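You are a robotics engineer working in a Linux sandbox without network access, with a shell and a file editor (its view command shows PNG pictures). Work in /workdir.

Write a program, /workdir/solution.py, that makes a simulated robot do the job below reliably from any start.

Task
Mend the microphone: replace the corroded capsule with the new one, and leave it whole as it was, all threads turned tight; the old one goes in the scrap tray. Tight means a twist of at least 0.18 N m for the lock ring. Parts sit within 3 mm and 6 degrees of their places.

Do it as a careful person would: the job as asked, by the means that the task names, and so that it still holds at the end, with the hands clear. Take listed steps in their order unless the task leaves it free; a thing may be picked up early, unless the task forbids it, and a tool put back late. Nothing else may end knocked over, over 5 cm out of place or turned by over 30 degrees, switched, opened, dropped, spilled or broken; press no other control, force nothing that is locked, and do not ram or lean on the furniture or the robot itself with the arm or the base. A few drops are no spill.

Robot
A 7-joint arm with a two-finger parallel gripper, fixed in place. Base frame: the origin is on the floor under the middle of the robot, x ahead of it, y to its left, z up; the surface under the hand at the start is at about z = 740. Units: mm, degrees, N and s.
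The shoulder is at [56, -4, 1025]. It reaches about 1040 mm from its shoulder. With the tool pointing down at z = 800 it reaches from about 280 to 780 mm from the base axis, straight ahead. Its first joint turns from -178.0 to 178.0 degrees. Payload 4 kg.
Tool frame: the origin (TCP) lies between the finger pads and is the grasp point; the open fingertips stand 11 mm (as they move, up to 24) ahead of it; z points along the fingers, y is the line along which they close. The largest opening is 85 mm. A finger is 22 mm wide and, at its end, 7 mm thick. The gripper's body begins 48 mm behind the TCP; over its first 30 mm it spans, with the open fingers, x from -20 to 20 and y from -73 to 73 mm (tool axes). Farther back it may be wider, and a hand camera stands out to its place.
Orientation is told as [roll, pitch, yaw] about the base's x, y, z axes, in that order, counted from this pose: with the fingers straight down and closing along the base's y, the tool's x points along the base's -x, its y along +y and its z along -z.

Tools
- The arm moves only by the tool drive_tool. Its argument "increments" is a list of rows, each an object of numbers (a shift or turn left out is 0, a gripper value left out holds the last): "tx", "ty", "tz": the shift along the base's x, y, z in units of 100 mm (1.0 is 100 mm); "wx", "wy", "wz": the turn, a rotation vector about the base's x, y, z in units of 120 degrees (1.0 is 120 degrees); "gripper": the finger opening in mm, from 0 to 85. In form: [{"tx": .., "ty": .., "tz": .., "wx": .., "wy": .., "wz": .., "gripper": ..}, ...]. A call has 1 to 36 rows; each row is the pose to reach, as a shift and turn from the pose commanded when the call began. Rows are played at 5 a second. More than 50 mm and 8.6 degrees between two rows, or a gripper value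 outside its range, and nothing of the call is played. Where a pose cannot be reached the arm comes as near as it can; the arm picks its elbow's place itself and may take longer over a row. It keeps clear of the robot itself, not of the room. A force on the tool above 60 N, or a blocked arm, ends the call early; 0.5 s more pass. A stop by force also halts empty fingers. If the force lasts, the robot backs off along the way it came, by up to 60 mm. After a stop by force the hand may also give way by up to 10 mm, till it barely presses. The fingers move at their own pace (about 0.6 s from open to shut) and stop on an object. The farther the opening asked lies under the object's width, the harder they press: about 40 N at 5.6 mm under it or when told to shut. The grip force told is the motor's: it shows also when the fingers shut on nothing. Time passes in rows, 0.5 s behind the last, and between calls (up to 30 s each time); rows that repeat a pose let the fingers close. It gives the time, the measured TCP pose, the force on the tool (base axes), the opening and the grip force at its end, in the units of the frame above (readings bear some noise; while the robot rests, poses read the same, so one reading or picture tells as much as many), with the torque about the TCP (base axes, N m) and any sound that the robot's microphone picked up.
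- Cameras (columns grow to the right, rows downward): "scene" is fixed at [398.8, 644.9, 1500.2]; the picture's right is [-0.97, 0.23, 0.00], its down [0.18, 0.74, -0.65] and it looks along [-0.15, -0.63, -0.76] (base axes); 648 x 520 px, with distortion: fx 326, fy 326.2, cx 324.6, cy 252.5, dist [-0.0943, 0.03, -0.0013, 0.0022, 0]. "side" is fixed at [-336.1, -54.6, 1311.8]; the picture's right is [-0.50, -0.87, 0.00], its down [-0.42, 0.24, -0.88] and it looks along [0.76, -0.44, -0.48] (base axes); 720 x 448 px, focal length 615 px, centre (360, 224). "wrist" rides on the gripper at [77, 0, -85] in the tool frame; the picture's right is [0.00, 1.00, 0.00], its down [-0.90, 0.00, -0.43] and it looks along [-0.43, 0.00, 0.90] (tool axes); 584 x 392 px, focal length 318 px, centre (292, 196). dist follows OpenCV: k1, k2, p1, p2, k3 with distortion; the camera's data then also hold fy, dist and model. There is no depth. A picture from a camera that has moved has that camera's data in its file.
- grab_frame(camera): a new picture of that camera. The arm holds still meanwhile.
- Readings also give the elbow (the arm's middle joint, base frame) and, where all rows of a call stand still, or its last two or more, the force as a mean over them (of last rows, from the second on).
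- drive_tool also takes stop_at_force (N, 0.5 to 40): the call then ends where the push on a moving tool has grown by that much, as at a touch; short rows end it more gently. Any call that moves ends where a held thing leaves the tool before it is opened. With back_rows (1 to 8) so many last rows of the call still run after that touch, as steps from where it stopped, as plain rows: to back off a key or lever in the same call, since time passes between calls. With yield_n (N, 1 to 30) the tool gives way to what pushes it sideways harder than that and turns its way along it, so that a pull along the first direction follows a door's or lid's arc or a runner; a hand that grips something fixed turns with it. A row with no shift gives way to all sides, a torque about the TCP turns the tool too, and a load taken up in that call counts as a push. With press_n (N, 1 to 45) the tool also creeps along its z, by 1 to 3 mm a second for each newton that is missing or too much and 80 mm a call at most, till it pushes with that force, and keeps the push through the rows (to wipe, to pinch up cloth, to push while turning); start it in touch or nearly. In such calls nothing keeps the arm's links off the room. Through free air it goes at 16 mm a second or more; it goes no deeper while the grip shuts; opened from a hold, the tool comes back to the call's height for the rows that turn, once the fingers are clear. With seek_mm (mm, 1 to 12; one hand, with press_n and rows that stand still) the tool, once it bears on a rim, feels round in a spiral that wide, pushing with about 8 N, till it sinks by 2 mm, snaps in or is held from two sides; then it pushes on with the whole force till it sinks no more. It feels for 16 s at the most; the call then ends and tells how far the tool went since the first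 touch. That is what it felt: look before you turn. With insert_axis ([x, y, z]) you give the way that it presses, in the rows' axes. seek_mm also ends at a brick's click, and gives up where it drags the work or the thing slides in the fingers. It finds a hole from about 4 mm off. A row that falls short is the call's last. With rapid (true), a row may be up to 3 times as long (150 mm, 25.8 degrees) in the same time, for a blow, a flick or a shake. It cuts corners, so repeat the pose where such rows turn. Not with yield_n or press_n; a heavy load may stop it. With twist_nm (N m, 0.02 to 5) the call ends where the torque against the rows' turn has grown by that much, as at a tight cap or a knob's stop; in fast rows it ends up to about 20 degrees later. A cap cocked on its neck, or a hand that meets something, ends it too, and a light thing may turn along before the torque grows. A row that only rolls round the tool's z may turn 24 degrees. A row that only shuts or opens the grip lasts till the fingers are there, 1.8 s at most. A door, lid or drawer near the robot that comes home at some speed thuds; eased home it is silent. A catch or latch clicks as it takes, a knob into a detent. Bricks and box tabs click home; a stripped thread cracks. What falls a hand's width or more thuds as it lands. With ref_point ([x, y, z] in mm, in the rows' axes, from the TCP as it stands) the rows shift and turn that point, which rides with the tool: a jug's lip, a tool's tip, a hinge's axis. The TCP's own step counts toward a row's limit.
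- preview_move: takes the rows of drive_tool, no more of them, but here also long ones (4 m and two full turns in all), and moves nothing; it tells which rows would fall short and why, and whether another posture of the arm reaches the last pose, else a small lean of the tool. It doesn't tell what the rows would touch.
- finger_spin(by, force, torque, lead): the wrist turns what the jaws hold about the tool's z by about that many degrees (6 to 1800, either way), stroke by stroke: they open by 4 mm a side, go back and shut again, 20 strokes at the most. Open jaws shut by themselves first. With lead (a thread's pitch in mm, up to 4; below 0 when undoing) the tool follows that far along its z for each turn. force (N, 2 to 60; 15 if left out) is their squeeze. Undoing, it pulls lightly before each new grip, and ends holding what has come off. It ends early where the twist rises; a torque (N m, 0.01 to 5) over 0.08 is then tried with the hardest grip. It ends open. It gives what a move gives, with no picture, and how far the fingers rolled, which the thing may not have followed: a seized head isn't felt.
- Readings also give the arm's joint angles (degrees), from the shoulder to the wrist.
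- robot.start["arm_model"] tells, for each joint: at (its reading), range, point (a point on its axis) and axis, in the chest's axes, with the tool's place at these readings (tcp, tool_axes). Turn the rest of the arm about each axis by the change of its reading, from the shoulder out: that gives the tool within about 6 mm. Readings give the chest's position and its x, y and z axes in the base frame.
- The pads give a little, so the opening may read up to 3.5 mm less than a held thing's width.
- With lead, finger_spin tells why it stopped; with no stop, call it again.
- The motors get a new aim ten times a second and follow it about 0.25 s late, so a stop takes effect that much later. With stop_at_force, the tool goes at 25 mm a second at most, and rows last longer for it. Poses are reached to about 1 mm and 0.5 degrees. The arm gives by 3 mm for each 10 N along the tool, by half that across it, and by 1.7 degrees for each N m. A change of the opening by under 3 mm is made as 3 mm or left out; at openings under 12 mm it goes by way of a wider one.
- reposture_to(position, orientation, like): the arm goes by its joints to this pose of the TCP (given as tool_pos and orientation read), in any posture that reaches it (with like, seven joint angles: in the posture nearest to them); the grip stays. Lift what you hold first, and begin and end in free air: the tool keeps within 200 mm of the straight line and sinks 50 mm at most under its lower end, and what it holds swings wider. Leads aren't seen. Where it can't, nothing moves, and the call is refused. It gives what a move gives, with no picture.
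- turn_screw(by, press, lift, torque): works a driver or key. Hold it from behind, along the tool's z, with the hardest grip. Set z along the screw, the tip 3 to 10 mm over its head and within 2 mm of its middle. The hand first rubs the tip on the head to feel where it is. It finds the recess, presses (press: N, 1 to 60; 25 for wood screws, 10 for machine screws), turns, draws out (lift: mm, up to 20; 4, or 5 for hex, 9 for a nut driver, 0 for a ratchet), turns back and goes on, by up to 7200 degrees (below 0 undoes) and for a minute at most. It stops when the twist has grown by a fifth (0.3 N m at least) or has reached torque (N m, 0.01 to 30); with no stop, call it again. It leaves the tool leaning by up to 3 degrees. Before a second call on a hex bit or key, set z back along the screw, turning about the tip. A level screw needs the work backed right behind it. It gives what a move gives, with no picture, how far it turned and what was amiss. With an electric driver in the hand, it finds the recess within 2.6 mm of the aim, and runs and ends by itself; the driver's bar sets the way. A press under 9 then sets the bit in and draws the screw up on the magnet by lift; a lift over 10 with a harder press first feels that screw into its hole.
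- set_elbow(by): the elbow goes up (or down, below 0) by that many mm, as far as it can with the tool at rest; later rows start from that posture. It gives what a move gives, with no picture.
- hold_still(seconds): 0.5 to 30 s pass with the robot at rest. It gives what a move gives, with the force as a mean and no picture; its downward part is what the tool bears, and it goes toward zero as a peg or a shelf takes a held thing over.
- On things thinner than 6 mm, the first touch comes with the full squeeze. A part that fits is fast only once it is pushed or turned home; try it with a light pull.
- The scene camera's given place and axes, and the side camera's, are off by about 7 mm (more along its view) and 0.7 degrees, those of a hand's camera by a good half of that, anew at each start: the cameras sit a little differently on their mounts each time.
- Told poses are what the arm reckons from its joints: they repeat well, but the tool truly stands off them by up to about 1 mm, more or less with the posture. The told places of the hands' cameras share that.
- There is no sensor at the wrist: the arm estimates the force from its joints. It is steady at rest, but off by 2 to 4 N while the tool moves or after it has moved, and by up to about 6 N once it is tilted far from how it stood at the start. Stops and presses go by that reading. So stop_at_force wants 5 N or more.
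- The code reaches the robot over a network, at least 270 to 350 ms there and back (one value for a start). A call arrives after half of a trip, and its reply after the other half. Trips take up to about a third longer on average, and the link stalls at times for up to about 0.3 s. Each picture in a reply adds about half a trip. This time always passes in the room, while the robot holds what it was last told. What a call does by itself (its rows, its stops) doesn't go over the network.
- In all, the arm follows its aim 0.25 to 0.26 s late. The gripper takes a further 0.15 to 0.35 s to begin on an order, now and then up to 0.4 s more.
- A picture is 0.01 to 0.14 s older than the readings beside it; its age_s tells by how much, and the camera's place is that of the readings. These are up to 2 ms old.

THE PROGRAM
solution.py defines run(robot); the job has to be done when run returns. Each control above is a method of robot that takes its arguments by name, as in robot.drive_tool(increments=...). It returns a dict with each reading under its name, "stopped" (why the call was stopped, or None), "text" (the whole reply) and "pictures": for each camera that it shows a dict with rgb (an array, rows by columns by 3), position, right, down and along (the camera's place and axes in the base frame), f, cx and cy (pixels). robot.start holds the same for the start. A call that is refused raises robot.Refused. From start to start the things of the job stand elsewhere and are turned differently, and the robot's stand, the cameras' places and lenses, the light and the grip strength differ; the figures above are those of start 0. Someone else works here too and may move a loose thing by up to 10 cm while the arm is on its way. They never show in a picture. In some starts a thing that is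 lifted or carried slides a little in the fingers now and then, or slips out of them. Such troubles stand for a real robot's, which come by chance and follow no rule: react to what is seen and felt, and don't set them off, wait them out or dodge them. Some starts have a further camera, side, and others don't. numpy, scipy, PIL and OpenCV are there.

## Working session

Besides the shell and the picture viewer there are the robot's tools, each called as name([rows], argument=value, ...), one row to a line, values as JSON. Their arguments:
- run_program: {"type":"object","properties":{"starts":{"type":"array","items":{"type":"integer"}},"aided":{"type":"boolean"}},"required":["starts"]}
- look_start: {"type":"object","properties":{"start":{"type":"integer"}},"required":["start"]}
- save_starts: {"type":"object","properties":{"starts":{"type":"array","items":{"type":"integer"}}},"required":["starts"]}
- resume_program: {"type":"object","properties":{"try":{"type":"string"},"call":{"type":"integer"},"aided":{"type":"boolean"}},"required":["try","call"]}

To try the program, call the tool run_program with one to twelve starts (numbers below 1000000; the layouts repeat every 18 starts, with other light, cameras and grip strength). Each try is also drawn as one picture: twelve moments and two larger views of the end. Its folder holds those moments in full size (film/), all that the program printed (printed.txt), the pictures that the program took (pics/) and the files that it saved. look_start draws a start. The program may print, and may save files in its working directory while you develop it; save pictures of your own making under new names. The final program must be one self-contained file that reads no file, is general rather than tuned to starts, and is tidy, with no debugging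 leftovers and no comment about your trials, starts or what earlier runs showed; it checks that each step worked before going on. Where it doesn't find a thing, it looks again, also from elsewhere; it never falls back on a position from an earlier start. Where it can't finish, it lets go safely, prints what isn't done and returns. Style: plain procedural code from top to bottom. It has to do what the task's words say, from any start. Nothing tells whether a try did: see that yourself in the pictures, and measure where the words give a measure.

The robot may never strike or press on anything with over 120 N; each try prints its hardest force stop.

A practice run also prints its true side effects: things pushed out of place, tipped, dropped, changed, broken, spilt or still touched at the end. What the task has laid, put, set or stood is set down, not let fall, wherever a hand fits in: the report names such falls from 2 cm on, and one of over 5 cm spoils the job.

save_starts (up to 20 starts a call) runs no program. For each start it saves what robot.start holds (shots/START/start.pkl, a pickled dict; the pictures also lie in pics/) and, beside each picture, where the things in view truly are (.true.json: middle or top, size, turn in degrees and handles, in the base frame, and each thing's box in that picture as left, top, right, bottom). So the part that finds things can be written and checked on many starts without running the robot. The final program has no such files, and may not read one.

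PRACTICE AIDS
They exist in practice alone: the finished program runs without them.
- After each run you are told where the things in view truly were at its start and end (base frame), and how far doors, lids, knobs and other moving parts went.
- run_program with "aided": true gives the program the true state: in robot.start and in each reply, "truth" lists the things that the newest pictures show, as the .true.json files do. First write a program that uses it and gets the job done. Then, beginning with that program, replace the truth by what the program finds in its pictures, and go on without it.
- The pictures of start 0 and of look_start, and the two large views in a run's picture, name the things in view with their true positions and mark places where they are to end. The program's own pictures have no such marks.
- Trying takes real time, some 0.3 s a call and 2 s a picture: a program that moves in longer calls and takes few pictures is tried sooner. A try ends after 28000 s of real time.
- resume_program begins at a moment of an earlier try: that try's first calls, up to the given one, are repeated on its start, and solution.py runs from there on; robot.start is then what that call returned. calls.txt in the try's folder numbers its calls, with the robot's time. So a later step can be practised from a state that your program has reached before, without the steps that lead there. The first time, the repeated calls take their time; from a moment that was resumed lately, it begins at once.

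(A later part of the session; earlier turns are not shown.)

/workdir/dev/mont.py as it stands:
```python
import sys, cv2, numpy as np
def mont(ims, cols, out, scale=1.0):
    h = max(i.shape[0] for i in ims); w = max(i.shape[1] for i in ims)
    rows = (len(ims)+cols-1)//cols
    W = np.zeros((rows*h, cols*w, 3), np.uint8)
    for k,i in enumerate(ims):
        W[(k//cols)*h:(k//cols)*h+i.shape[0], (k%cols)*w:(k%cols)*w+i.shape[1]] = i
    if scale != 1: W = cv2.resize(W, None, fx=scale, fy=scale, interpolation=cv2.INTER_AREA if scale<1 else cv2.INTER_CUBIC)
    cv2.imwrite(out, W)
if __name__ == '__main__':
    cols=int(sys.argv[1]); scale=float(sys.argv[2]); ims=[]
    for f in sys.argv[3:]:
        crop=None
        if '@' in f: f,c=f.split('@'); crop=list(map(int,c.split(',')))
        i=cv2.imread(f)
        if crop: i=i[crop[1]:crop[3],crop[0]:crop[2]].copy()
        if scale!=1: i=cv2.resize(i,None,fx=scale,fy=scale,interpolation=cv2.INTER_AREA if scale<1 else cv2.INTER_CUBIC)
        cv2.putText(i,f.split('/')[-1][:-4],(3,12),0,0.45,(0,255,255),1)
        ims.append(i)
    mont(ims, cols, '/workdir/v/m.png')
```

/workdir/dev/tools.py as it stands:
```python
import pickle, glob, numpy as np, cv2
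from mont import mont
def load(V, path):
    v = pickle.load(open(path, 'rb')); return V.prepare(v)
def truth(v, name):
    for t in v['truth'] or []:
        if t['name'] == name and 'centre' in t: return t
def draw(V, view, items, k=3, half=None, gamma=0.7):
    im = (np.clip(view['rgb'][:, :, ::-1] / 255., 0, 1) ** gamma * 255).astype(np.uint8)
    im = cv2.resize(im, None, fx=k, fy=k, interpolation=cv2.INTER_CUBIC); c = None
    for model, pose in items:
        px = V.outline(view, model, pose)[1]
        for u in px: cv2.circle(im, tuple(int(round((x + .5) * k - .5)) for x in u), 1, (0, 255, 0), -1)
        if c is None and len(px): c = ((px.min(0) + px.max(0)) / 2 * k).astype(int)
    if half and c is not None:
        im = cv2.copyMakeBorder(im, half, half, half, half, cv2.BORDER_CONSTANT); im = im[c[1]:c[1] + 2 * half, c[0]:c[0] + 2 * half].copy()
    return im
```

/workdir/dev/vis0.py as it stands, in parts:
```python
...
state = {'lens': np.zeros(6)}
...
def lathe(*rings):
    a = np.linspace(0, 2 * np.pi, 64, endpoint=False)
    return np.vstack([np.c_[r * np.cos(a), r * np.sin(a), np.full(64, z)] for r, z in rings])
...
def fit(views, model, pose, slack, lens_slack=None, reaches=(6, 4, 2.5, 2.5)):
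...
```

View /workdir/v/m.png

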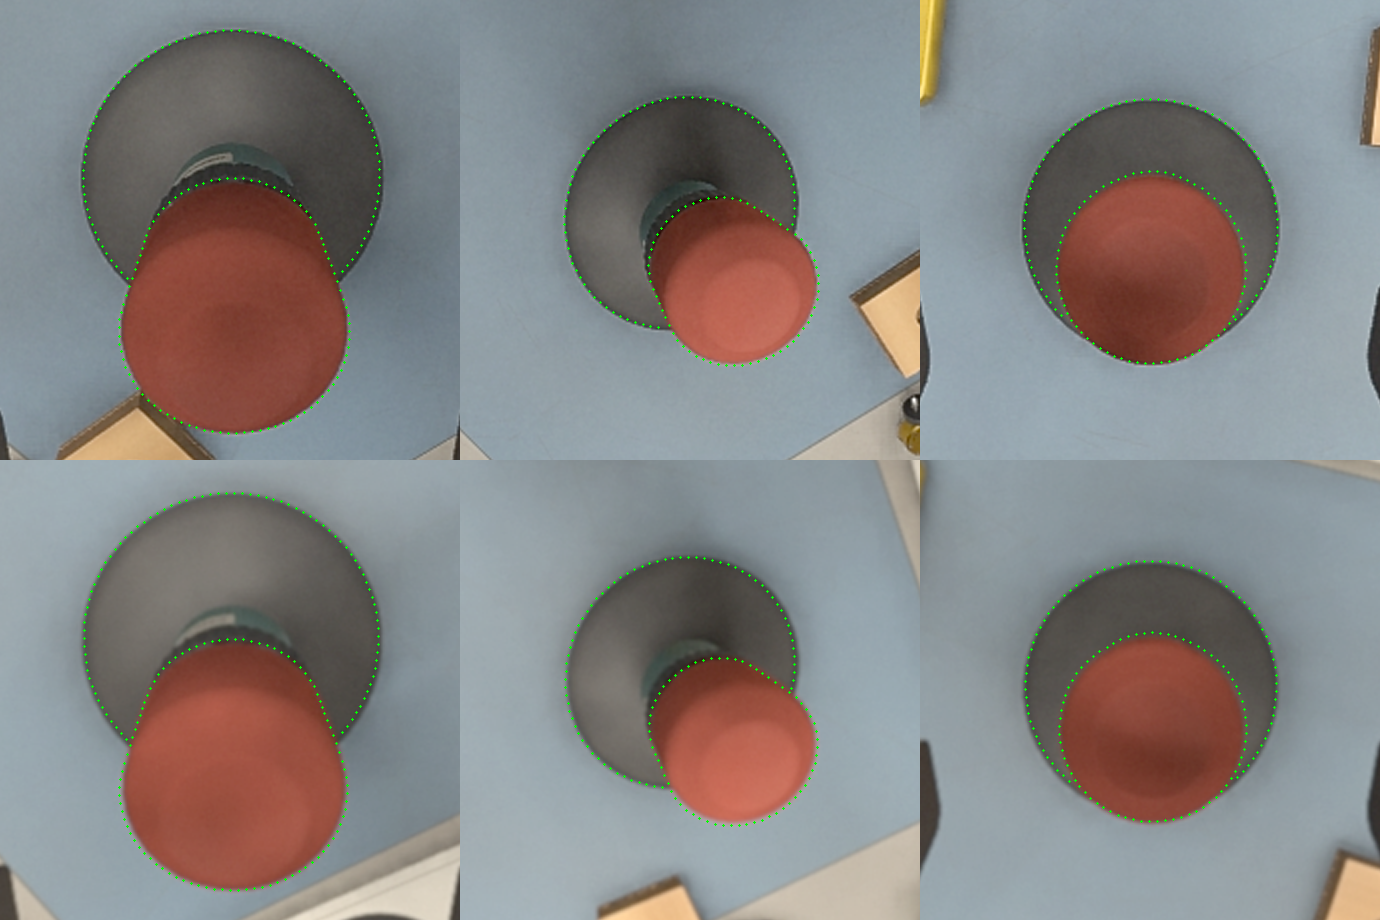

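```bash
cd /workdir/dev; cat > t2.py <<'EOF'
import vis0 as V, numpy as np, time
from vis0 import *
from tools import *
from scipy.optimize import minimize
RED=(1,-.5,-.5); DARK=(.5,0,-1)
def mic(rb,hb,rf,z0,zt,rm,zm,rt): return [(lathe((rb,0),(rb,hb)),DARK),(lathe((25,hb),(25,72)),None),(lathe((29,72),(29,88)),None),(lathe((rf,z0),(rf,zt),(rm,zm),(rt,151)),RED)]
S=(1,2,3,4,5,6,7,8,11)
D={s:[load(V,f'/workdir/runs/011_start{s}/x_m{k}.pkl') for k in range(6)] for s in S}
L={s:np.zeros(6) for s in S}; P={s:np.r_[truth(D[s][0],'studio microphone')['centre'][:2],740,0,0,0] for s in S}
def cost(p,show=False,reaches=(4,2.5)):
    c=[]
    for s in S:
        V.state['lens']=L[s].copy()
        pose,q=fit(D[s],mic(*p),P[s],[10,10,0,0,0,0],[4,4,4,.5,.5,.5],reaches=reaches)
        c.append(np.mean(np.log1p(V.state['miss']**2)))
        if show:
            L[s]=V.state['lens'].copy(); P[s]=pose
            print(s,(pose[:2]-truth(D[s][0],'studio microphone')['centre'][:2]).round(2),round(q,2),V.state['lens'].round(2),np.std(V.state['miss']).round(2))
    return np.mean(c)
p=np.array([65,8,28.9,94,135,25,146,17.]); cost(p,True,(14,8,4,2.5))
t0=time.time()
for it in range(2):
    r=minimize(cost,p,method='Nelder-Mead',options=dict(maxfev=260,initial_simplex=np.vstack([p,p+np.diag([.4,1.5,.3,1.5,-3,-2,-2,-2])])))
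    p=r.x; print(p.round(2),r.fun,time.time()-t0); cost(p,True)
EOF
python3 t2.py | tail -20
```

```text
[ 64.83   9.95  28.88  94.21 132.99  22.61 153.91  13.5 ] 0.0773908047472694 87.57048201560974
1 [ 1.01 -0.98] 0.86 [ 0.46 -1.34 -2.33  0.54  0.27  0.3 ] 0.34
2 [0.28 0.22] 0.86 [-3.55  3.34  0.08  0.7  -0.16 -0.2 ] 0.38
3 [-0.62 -0.33] 0.85 [-0.22 -5.62 -8.55 -0.16  0.01  0.12] 0.35
4 [-1.44 -0.61] 0.86 [-0.73  3.83 -7.01 -0.05  0.32 -0.02] 0.34
5 [-0.64  2.04] 0.86 [-2.4   1.73  0.89  0.11 -0.11 -0.08] 0.43
6 [-0.77  0.11] 0.85 [ 2.68  1.85  0.06  0.3   0.14 -0.46] 0.31
7 [-0.26  0.36] 0.85 [ 0.81  1.83  2.45  0.18 -0.16  0.43] 0.31
8 [-0.36 -0.35] 0.86 [ 1.21  4.63  3.97 -0.35 -0.05  0.2 ] 0.3
11 [0.84 0.62] 0.86 [-1.06 -0.59 -5.61  0.03  0.07  0.03] 0.35
[ 64.79   9.98  28.87  94.38 132.67  21.97 155.22  12.6 ] 0.0753180802245198 172.60429668426514
1 [ 1.01 -0.97] 0.86 [ 0.47 -1.32 -2.12  0.55  0.26  0.31] 0.34
2 [0.29 0.23] 0.86 [-3.53  3.32  0.28  0.71 -0.16 -0.19] 0.4
3 [-0.62 -0.33] 0.86 [-0.22 -5.58 -8.35 -0.15  0.01  0.12] 0.31
4 [-1.44 -0.6 ] 0.87 [-0.73  3.82 -6.81 -0.05  0.32 -0.02] 0.33
5 [-0.64  2.04] 0.86 [-2.38  1.73  1.11  0.11 -0.12 -0.07] 0.41
6 [-0.77  0.12] 0.86 [ 2.68  1.85  0.27  0.31  0.14 -0.46] 0.32
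7 [-0.26  0.37] 0.86 [ 0.81  1.82  2.67  0.19 -0.16  0.43] 0.32
8 [-0.35 -0.35] 0.86 [ 1.22  4.64  4.18 -0.34 -0.05  0.19] 0.3
11 [0.83 0.63] 0.86 [-1.05 -0.6  -5.38  0.04  0.07  0.03] 0.34
```

```bash
cd /workdir && ls -la . dev runs shots | head -120
```

```text
.:
total 44
drwxr-xr-x  8 agent agent 4096 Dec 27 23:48 .
drwxr-xr-x 22 root  root  4096 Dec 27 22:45 ..
drwxr-xr-x  2 agent agent 4096 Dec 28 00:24 dev
drwxr-xr-x  2 agent agent 4096 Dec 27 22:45 pics
drwxr-xr-x 20 agent agent 4096 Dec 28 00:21 runs
drwxr-xr-x 20 agent agent 4096 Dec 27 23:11 shots
-rw-r--r--  1 agent agent 4457 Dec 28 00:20 solution.py
drwxr-xr-x  3 agent agent 4096 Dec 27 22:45 start0
drwxr-xr-x  2 agent agent 4096 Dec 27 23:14 v

dev:
total 80
drwxr-xr-x 2 agent agent 4096 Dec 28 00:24 .
drwxr-xr-x 8 agent agent 4096 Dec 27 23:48 ..
-rw-r--r-- 1 agent agent 1383 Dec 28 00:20 c1.py
-rw-r--r-- 1 agent agent  981 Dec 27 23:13 e1.py
-rw-r--r-- 1 agent agent  880 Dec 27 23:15 e2.py
-rw-r--r-- 1 agent agent  516 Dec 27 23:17 e3.py
-rw-r--r-- 1 agent agent 1240 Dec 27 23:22 e4.py
-rw-r--r-- 1 agent agent 1009 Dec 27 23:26 e5.py
-rw-r--r-- 1 agent agent  861 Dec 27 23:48 e6.py
-rw-r--r-- 1 agent agent 1110 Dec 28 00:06 e7.py
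-rw-r--r-- 1 agent agent 1622 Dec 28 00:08 e8.py
-rw-r--r-- 1 agent agent  696 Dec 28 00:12 e9.py
-rw-r--r-- 1 agent agent 1449 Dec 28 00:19 hand.py
-rw-r--r-- 1 agent agent 3074 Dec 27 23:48 lib0.py
-rw-r--r-- 1 agent agent 1029 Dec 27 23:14 mont.py
-rw-r--r-- 1 agent agent  962 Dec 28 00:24 t1.py
-rw-r--r-- 1 agent agent 1343 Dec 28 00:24 t2.py
-rw-r--r-- 1 agent agent  921 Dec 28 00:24 tools.py
-rw-r--r-- 1 agent agent 5929 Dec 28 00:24 vis0.py

runs:
total 80
drwxr-xr-x 20 agent agent 4096 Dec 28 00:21 .
drwxr-xr-x  8 agent agent 4096 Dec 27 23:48 ..
drwxr-xr-x  4 agent agent 4096 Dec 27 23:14 002_start0
drwxr-xr-x  4 agent agent 4096 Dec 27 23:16 003_start0
drwxr-xr-x  4 agent agent 4096 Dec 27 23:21 004_start0
drwxr-xr-x  4 agent agent 4096 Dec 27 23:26 005_start0
drwxr-xr-x  4 agent agent 4096 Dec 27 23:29 006_start0
drwxr-xr-x  4 agent agent 4096 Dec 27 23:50 007_start0
drwxr-xr-x  4 agent agent 4096 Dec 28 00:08 008_start0
drwxr-xr-x  4 agent agent 4096 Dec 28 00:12 009_start0
drwxr-xr-x  4 agent agent 4096 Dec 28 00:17 010_start0
drwxr-xr-x  4 agent agent 4096 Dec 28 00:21 011_start1
drwxr-xr-x  4 agent agent 4096 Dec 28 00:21 011_start11
drwxr-xr-x  4 agent agent 4096 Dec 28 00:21 011_start2
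drwxr-xr-x  4 agent agent 4096 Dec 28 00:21 011_start3
drwxr-xr-x  4 agent agent 4096 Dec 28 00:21 011_start4
drwxr-xr-x  4 agent agent 4096 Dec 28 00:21 011_start5
drwxr-xr-x  4 agent agent 4096 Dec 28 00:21 011_start6
drwxr-xr-x  4 agent agent 4096 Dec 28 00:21 011_start7
drwxr-xr-x  4 agent agent 4096 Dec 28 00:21 011_start8

shots:
total 80
drwxr-xr-x 20 agent agent 4096 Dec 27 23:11 .
drwxr-xr-x  8 agent agent 4096 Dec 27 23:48 ..
drwxr-xr-x  3 agent agent 4096 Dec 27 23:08 0
drwxr-xr-x  3 agent agent 4096 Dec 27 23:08 1
drwxr-xr-x  3 agent agent 4096 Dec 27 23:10 10
drwxr-xr-x  3 agent agent 4096 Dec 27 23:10 11
drwxr-xr-x  3 agent agent 4096 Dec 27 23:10 12
drwxr-xr-x  3 agent agent 4096 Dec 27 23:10 13
drwxr-xr-x  3 agent agent 4096 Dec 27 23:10 14
drwxr-xr-x  3 agent agent 4096 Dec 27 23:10 15
drwxr-xr-x  3 agent agent 4096 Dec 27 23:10 16
drwxr-xr-x  3 agent agent 4096 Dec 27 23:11 17
drwxr-xr-x  3 agent agent 4096 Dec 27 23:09 2
drwxr-xr-x  3 agent agent 4096 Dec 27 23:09 3
drwxr-xr-x  3 agent agent 4096 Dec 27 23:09 4
drwxr-xr-x  3 agent agent 4096 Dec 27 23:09 5
drwxr-xr-x  3 agent agent 4096 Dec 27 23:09 6
drwxr-xr-x  3 agent agent 4096 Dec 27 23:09 7
drwxr-xr-x  3 agent agent 4096 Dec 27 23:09 8
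drwxr-xr-x  3 agent agent 4096 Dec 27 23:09 9
```

```bash
cd /workdir && cat dev/lib0.py && cat dev/vis0.py && cat dev/tools.py && cat dev/mont.py && cat dev/c1.py
```

```text
import numpy as np, cv2, pickle
from scipy.spatial.transform import Rotation as Rot
R0 = np.diag([-1.0, 1.0, -1.0])
S = {}
def rz(a): return Rot.from_euler('z', a, degrees=True).as_matrix()
def ry(a): return Rot.from_euler('y', a, degrees=True).as_matrix()
def rx(a): return Rot.from_euler('x', a, degrees=True).as_matrix()
def pose_of(r):
    return np.array(r['tool_pos'], float), Rot.from_euler('xyz', r['orientation'], degrees=True).as_matrix() @ R0
def down(az, lean=0):
    """camera toward azimuth az; lean>0 swings the fingers toward the camera side"""
    return rz(az + 180) @ R0 @ ry(lean)
def begin(robot):
    S['robot'] = robot; S['r'] = robot.start; S['p'], S['R'] = pose_of(robot.start); S['n'] = 0
def show(tag, r):
    print(tag, '|', r['text'].replace('\n', '; '))
def brief(tag, r):
    print(tag, 't', r['time_s'], 'p', r['tool_pos'], 'o', r['orientation'], 'F', r['ft_force'], 'M', r['moment'], 'gap', r['finger_gap'], r['finger_force'], 'stop', (r['stopped'] or '')[:110], 'j7', r['joint angles'][6], [l for l in r['text'].split('\n') if not any(l.startswith(k) for k in ('time_s','tool_pos','orientation','ft_force','moment','finger_','joint','stopped','mean force','elbow','chest'))])
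def sync(r):
    S['r'] = r; S['p'], S['R'] = pose_of(r); return r
def move(p=None, R=None, g=None, step=40, turn=8, hold=0, tag=None, **kw):
    p = S['p'] if p is None else np.array(p, float); R = S['R'] if R is None else R
    dp = p - S['p']; w = Rot.from_matrix(R @ S['R'].T).as_rotvec(degrees=True)
    n = int(max(1, np.ceil(np.linalg.norm(dp) / step), np.ceil(np.linalg.norm(w) / turn)))
    assert n + hold <= 36, n
    rows = []
    for k in list(range(1, n + 1)) + [n] * hold:
        a, b = dp * k / n / 100, w * k / n / 120
        row = dict(tx=a[0], ty=a[1], tz=a[2], wx=b[0], wy=b[1], wz=b[2])
        if g is not None: row['gripper'] = g
        rows.append({k: float(v) for k, v in row.items()})
    r = S['robot'].drive_tool(increments=rows, **kw)
    S['r'] = r
    if r['stopped'] or kw.get('press_n') or kw.get('yield_n'): sync(r)
    else: S['p'], S['R'] = p, R
    if tag: brief(tag, r)
    return r
def grip(g, tag=None): return move(g=g, hold=2, tag=tag)
def snap(name, cam='wrist'):
    r = S['robot'].grab_frame(camera=cam)
    pic = dict(r['pictures'][cam]); pic['tool'] = pose_of(S['r']); pic['truth'] = r.get('truth'); pic['gap'] = S['r']['finger_gap']
    pickle.dump(pic, open(f'x_{name}.pkl', 'wb'))
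    cv2.imwrite(f'x_{name}.png', pic['rgb'][:, :, ::-1])
    return r
def thing(r, name):
    for t in r['truth'] if isinstance(r['truth'], list) else r['truth']['things']:
        if t['name'] == name and 'centre' in t: return t
def view(target, az, dist, lean=0):
    """put the target on the optical axis at this distance"""
    R = down(az, lean)
    cam = np.array(target, float) - R @ np.array([-0.43, 0, 0.903]) * dist
    return cam - R @ np.array([77, 0, -85.]), R
def tr(r, *names):
    for n in names:
        t = thing(r, n)
        if t: print('   T', n, t['centre'], t['yaw'], t['tilt'], t['size'], t['foot_top_z'])
import numpy as np, cv2
from scipy.spatial.transform import Rotation
from scipy.optimize import least_squares
from scipy import ndimage
TABLE = 740.0
state = {'lens': np.zeros(6)}

def rot(axis, deg): return Rotation.from_euler(axis, deg, degrees=True).as_matrix()
def lathe(*rings):
    a = np.linspace(0, 2 * np.pi, 64, endpoint=False)
    return np.vstack([np.c_[r * np.cos(a), r * np.sin(a), np.full(64, z)] for r, z in rings])
def box(xs, ys, zs): return np.array([(x, y, z) for x in xs for y in ys for z in zs], float)

def camera(view, lens=None):
    lens = state['lens'] if lens is None else lens
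    axes = np.c_[view['right'], view['down'], view['along']]
    return view['position'] + axes @ lens[:3], axes @ Rotation.from_rotvec(lens[3:], degrees=True).as_matrix()
def project(view, points, lens=None):
    at, axes = camera(view, lens)
    q = (points - at) @ axes
    return q[..., :2] / np.maximum(q[..., 2:], 1.0) * view['f'] + [view['cx'] - 0.5, view['cy'] - 0.5]
def placed(points, pose):
    return points @ rot('xyz', pose[:2:-1]).T + pose[:3]
def sample(image, uv):
    uv = uv.astype(np.float32)
    return cv2.remap(image, uv[..., 0], uv[..., 1], cv2.INTER_LINEAR, borderMode=cv2.BORDER_REPLICATE)
def finger_parts(gap):
    tip = np.interp(gap, [12, 33, 42, 58, 72, 85], [23.8, 23, 22, 19.1, 15.7, 11])
    h = gap / 2
    parts = []
    for s in (1, -1):
        parts.append(np.vstack([box((-11, 11), (s * h, s * (h + 7)), (tip,)), box((-12, 12), (s * h, s * (h + 13)), (tip - 40,))]))
        parts.append(np.vstack([box((-14, 14), (s * (h + 3), s * (h + 20)), (tip - 38,)), box((-20, 20), (s * 12, s * 74), (-50, -62))]))
    return parts
def prepare(view):
    view['image'] = cv2.GaussianBlur(view['rgb'].astype(np.float32), (0, 0), 0.7)
    hidden = np.zeros(view['rgb'].shape[:2], np.uint8)
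    p, R = view['tool']
    for part in finger_parts(view['gap']):
        cv2.fillConvexPoly(hidden, cv2.convexHull(project(view, p + part @ R.T).astype(np.int32)), 1)
    hidden = cv2.dilate(hidden, np.ones((9, 9), np.uint8))
    hidden[:4] = hidden[-4:] = hidden[:, :4] = hidden[:, -4:] = 1
    view['hidden'] = hidden.astype(np.float32)
    return view

def outline(view, model, pose, spacing=4.0):
    at, _ = camera(view)
    hulls = []
    for points, tone in model:
        world = placed(points, pose)
        uv = project(view, world)
        order = cv2.convexHull(uv.astype(np.float32), returnPoints=False)[:, 0]
        hulls.append((np.linalg.norm(world.mean(0) - at), points[order], uv[order], tone))
    found = []
    for depth, points, uv, tone in hulls:
        if tone is None: continue
        edge = np.roll(uv, -1, 0) - uv
        length = np.linalg.norm(edge, axis=1) + 1e-9
        end = np.cumsum(length)
        s = np.linspace(0, end[-1], int(np.clip(end[-1] / spacing, 16, 160)), endpoint=False) + 0.5
        k = np.minimum(np.searchsorted(end, s), len(end) - 1)
        t = (1 - (end[k] - s) / length[k])[:, None]
        spots = points[k] + t * (np.roll(points, -1, 0) - points)[k]
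        pixels = project(view, placed(spots, pose))
        normals = edge[k][:, ::-1] * [1, -1] / length[k, None]
        keep = sample(view['hidden'], pixels[None])[0] == 0
        for other_depth, _, other, _ in hulls:
            if other_depth < depth:
                side = np.roll(other, -1, 0) - other
                side = side[:, ::-1] * [1, -1] / (np.linalg.norm(side, axis=1, keepdims=True) + 1e-9)
                keep &= (pixels @ side.T - (other * side).sum(1)).max(1) > 2
        found.append(np.c_[spots, pixels, normals, np.tile(tone, (len(k), 1))][keep])
    return np.split(np.vstack(found), [3, 5, 7], axis=1)

def contrast(change, tones):
    signed = (change * tones).sum(-1)
    return np.where(tones.any(-1), signed, np.linalg.norm(change, axis=-1) * 0.6)

def edges(view, pixels, normals, tones, reach):
    steps = np.arange(-reach - 1.5, reach + 1.6, 0.5)
    along = normals[:, None, ::-1] * [1, -1]
    line = pixels[:, None] + steps[:, None] * normals[:, None]
    colours = sum(sample(view['image'], line + k * along) for k in (-1.3, 0, 1.3)) / 3
    strength = contrast(colours[:, :-4] - colours[:, 4:], tones[:, None])
    steps = steps[2:-2]
    peak = (strength[:, 1:-1] >= strength[:, :-2]) & (strength[:, 1:-1] >= strength[:, 2:])
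    k = np.argmax(peak * strength[:, 1:-1] * np.exp(-0.7 * (steps[1:-1] / reach) ** 2), 1) + 1
    a, b, c = (strength[np.arange(len(k)), k + d] for d in (-1, 0, 1))
    offset = steps[k] + 0.5 * np.clip((c - a) / np.maximum(2 * (2 * b - a - c), 1e-6), -1, 1)
    return offset, np.where((b >= a) & (b >= c), np.maximum(b, 0), 0)

def fit(views, model, pose, slack, lens_slack=None, reaches=(6, 4, 2.5, 2.5)):
    start = np.r_[pose, state['lens']]
    scale = np.r_[slack, np.zeros(6) if lens_slack is None else lens_slack]
    free = np.eye(12)[scale > 0] * scale
    x = np.zeros(len(free))
    for reach in reaches:
        pose = (start + x @ free)[:6]
        matches = []
        for view in views:
            spots, pixels, normals, tones = outline(view, model, pose)
            if len(spots):
                offset, strength = edges(view, pixels, normals, tones, reach)
                matches.append((view, spots, normals, (pixels * normals).sum(1) + offset, np.clip(strength / 12 - 0.2, 0, 1)))
        if not matches: return pose, 0.0
        weight = np.concatenate([m[4] for m in matches])
        def misses(x):
            now = start + x @ free
            return np.concatenate([(project(view, placed(spots, now[:6]), now[6:]) * normals).sum(1) - goal for view, spots, normals, goal, _ in matches])
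        x = least_squares(lambda x: np.r_[misses(x) * weight, x], x, loss='cauchy', f_scale=reach / 4, max_nfev=15).x
        state['lens'] = (start + x @ free)[6:]
    state['miss'] = misses(x)[weight > .3]
    return (start + x @ free)[:6], float(np.mean((abs(misses(x)) < 1.2) & (weight > 0.25)))
import pickle, glob, numpy as np, cv2
from mont import mont
def load(V, path):
    v = pickle.load(open(path, 'rb')); return V.prepare(v)
def truth(v, name):
    for t in v['truth'] or []:
        if t['name'] == name and 'centre' in t: return t
def draw(V, view, items, k=3, half=None, gamma=0.7):
    im = (np.clip(view['rgb'][:, :, ::-1] / 255., 0, 1) ** gamma * 255).astype(np.uint8)
    im = cv2.resize(im, None, fx=k, fy=k, interpolation=cv2.INTER_CUBIC); c = None
    for model, pose in items:
        px = V.outline(view, model, pose)[1]
        for u in px: cv2.circle(im, tuple(int(round((x + .5) * k - .5)) for x in u), 1, (0, 255, 0), -1)
        if c is None and len(px): c = ((px.min(0) + px.max(0)) / 2 * k).astype(int)
    if half and c is not None:
        im = cv2.copyMakeBorder(im, half, half, half, half, cv2.BORDER_CONSTANT); im = im[c[1]:c[1] + 2 * half, c[0]:c[0] + 2 * half].copy()
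    return im
import sys, cv2, numpy as np
def mont(ims, cols, out, scale=1.0):
    h = max(i.shape[0] for i in ims); w = max(i.shape[1] for i in ims)
    rows = (len(ims)+cols-1)//cols
    W = np.zeros((rows*h, cols*w, 3), np.uint8)
    for k,i in enumerate(ims):
        W[(k//cols)*h:(k//cols)*h+i.shape[0], (k%cols)*w:(k%cols)*w+i.shape[1]] = i
    if scale != 1: W = cv2.resize(W, None, fx=scale, fy=scale, interpolation=cv2.INTER_AREA if scale<1 else cv2.INTER_CUBIC)
    cv2.imwrite(out, W)
if __name__ == '__main__':
    cols=int(sys.argv[1]); scale=float(sys.argv[2]); ims=[]
    for f in sys.argv[3:]:
        crop=None
        if '@' in f: f,c=f.split('@'); crop=list(map(int,c.split(',')))
        i=cv2.imread(f)
        if crop: i=i[crop[1]:crop[3],crop[0]:crop[2]].copy()
        if scale!=1: i=cv2.resize(i,None,fx=scale,fy=scale,interpolation=cv2.INTER_AREA if scale<1 else cv2.INTER_CUBIC)
        cv2.putText(i,f.split('/')[-1][:-4],(3,12),0,0.45,(0,255,255),1)
        ims.append(i)
    mont(ims, cols, '/workdir/v/m.png')
def uv(a): return np.array([np.cos(np.radians(a)), np.sin(np.radians(a)), 0])
def azim(p): return np.degrees(np.arctan2(p[1], p[0]))
def go(p, az, lean=0):
    R = down(az, lean)
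    w = Rot.from_matrix(R @ S['R'].T).as_rotvec(degrees=True)
    move(p, R)
def run(robot):
    begin(robot)
    t = robot.start
    mic = np.array(thing(t, 'studio microphone')['centre']); cap = np.array(thing(t, 'capsule')['centre']) if thing(t, 'capsule') else None
    a = azim(S['p']); m = mic * [1, 1, 0]
    go(S['p'] * [1, 1, 0] + [0, 0, 1130], (a - 180) / 2, 10)
    go(480 * uv(a) + [0, 0, 1150], a, 25); snap('s0')
    a = azim(mic)
    for k, d in enumerate((-130, 130)):
        go(min(np.linalg.norm(m), 560) * uv(a) + d * uv(a + 90) + [0, 0, 1100], a, 25); r = snap('s%d' % (k + 1))
        if thing(r, 'capsule'): cap = np.array(thing(r, 'capsule')['centre'])
    for k, (d, z, lean, side) in enumerate([(135, 930, 0, 0), (45, 1020, 0, 70), (-45, 930, 0, 0), (-135, 1020, 0, -70), (-135, 930, 0, 0), (0, 960, 25, 0)]):
        go(m + [0, 0, z] + side * uv(a + d + 90), a + d, lean); snap('m%d' % k)
    a = azim(cap); c = cap * [1, 1, 0]
    for k, d in enumerate((0, 90, -90)):
        if k == 2: go(c + [0, 0, 930], a, 0)
        go(c + [0, 0, 930], a + d, 0)
        if k == 0: snap('c_hi')
        go(c + [0, 0, 850], a + d, 0); snap('c%d' % k)
        go(c + [0, 0, 930], a + d, 0)
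```

```bash
cd /workdir && python dev/mont.py 3 1 runs/011_start{1,3,4}/x_s{0,1,2}.png
```

```text
(no output)
```

View /workdir/v/m.png

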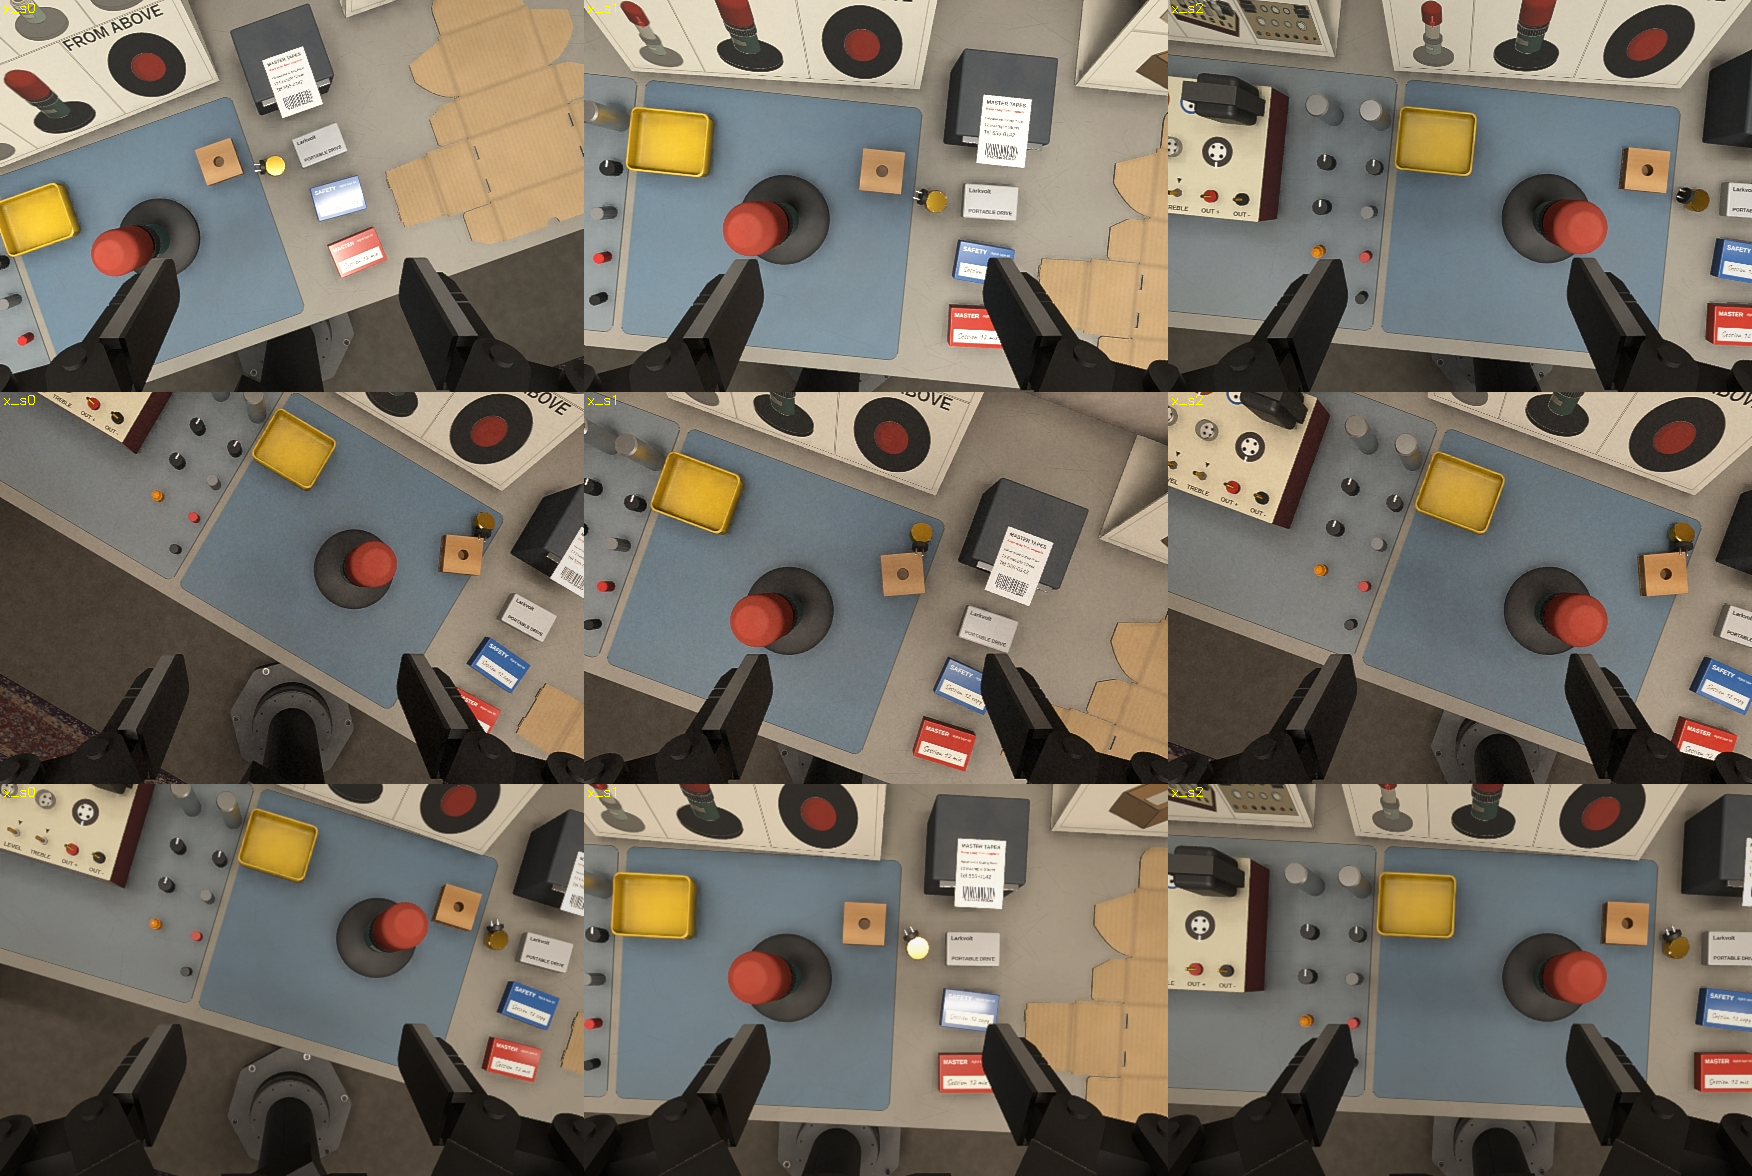

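```bash
cd /workdir && ls shots/0 shots/0/pics && python - <<'E'
import json,glob,numpy as np
for s in range(18):
    T={}
    for f in glob.glob(f'shots/{s}/pics/*.true.json'):
        d=json.load(open(f)); d=d if isinstance(d,list) else d.get('things',d)
        for t in d:
            if 'centre' in t: T[t['name']]=t
    if s==0: print(list(T)); print(T['capsule']); print(T['capsule holder'])
    def c(n):
        t=T.get(n); return '%s y%s t%s'%(t['centre'],t['yaw'],t.get('tilt')) if t else None
    print(s,'mic',c('studio microphone'),'| cap',c('capsule'),'| hold',c('capsule holder'),'| tray',c('scrap tray'))
E
```

```text
shots/0:
pics
start.pkl

shots/0/pics:
000_scene.json
000_scene.png
000_scene.true.json
000_side.json
000_side.png
000_side.true.json
000_wrist.json
000_wrist.png
000_wrist.true.json
['studio microphone', 'foam windshield', 'capsule', 'lock ring', 'terminal nut', 'fuse cap', 'lamp lens', 'pointer knob', 'scrap tray', 'screening can']
{'name': 'capsule', 'centre': [103.0, -546.0, 750.0], 'size': [33.0, 24.0, 50.0], 'yaw': -20.0, 'tilt': 100, 'foot_top_z': [734.0, 767.0], 'box': [321, 143, 329, 150]}Traceback (most recent call last):
  File "<stdin>", line 8, in <module>
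KeyError: 'capsule holder'
```

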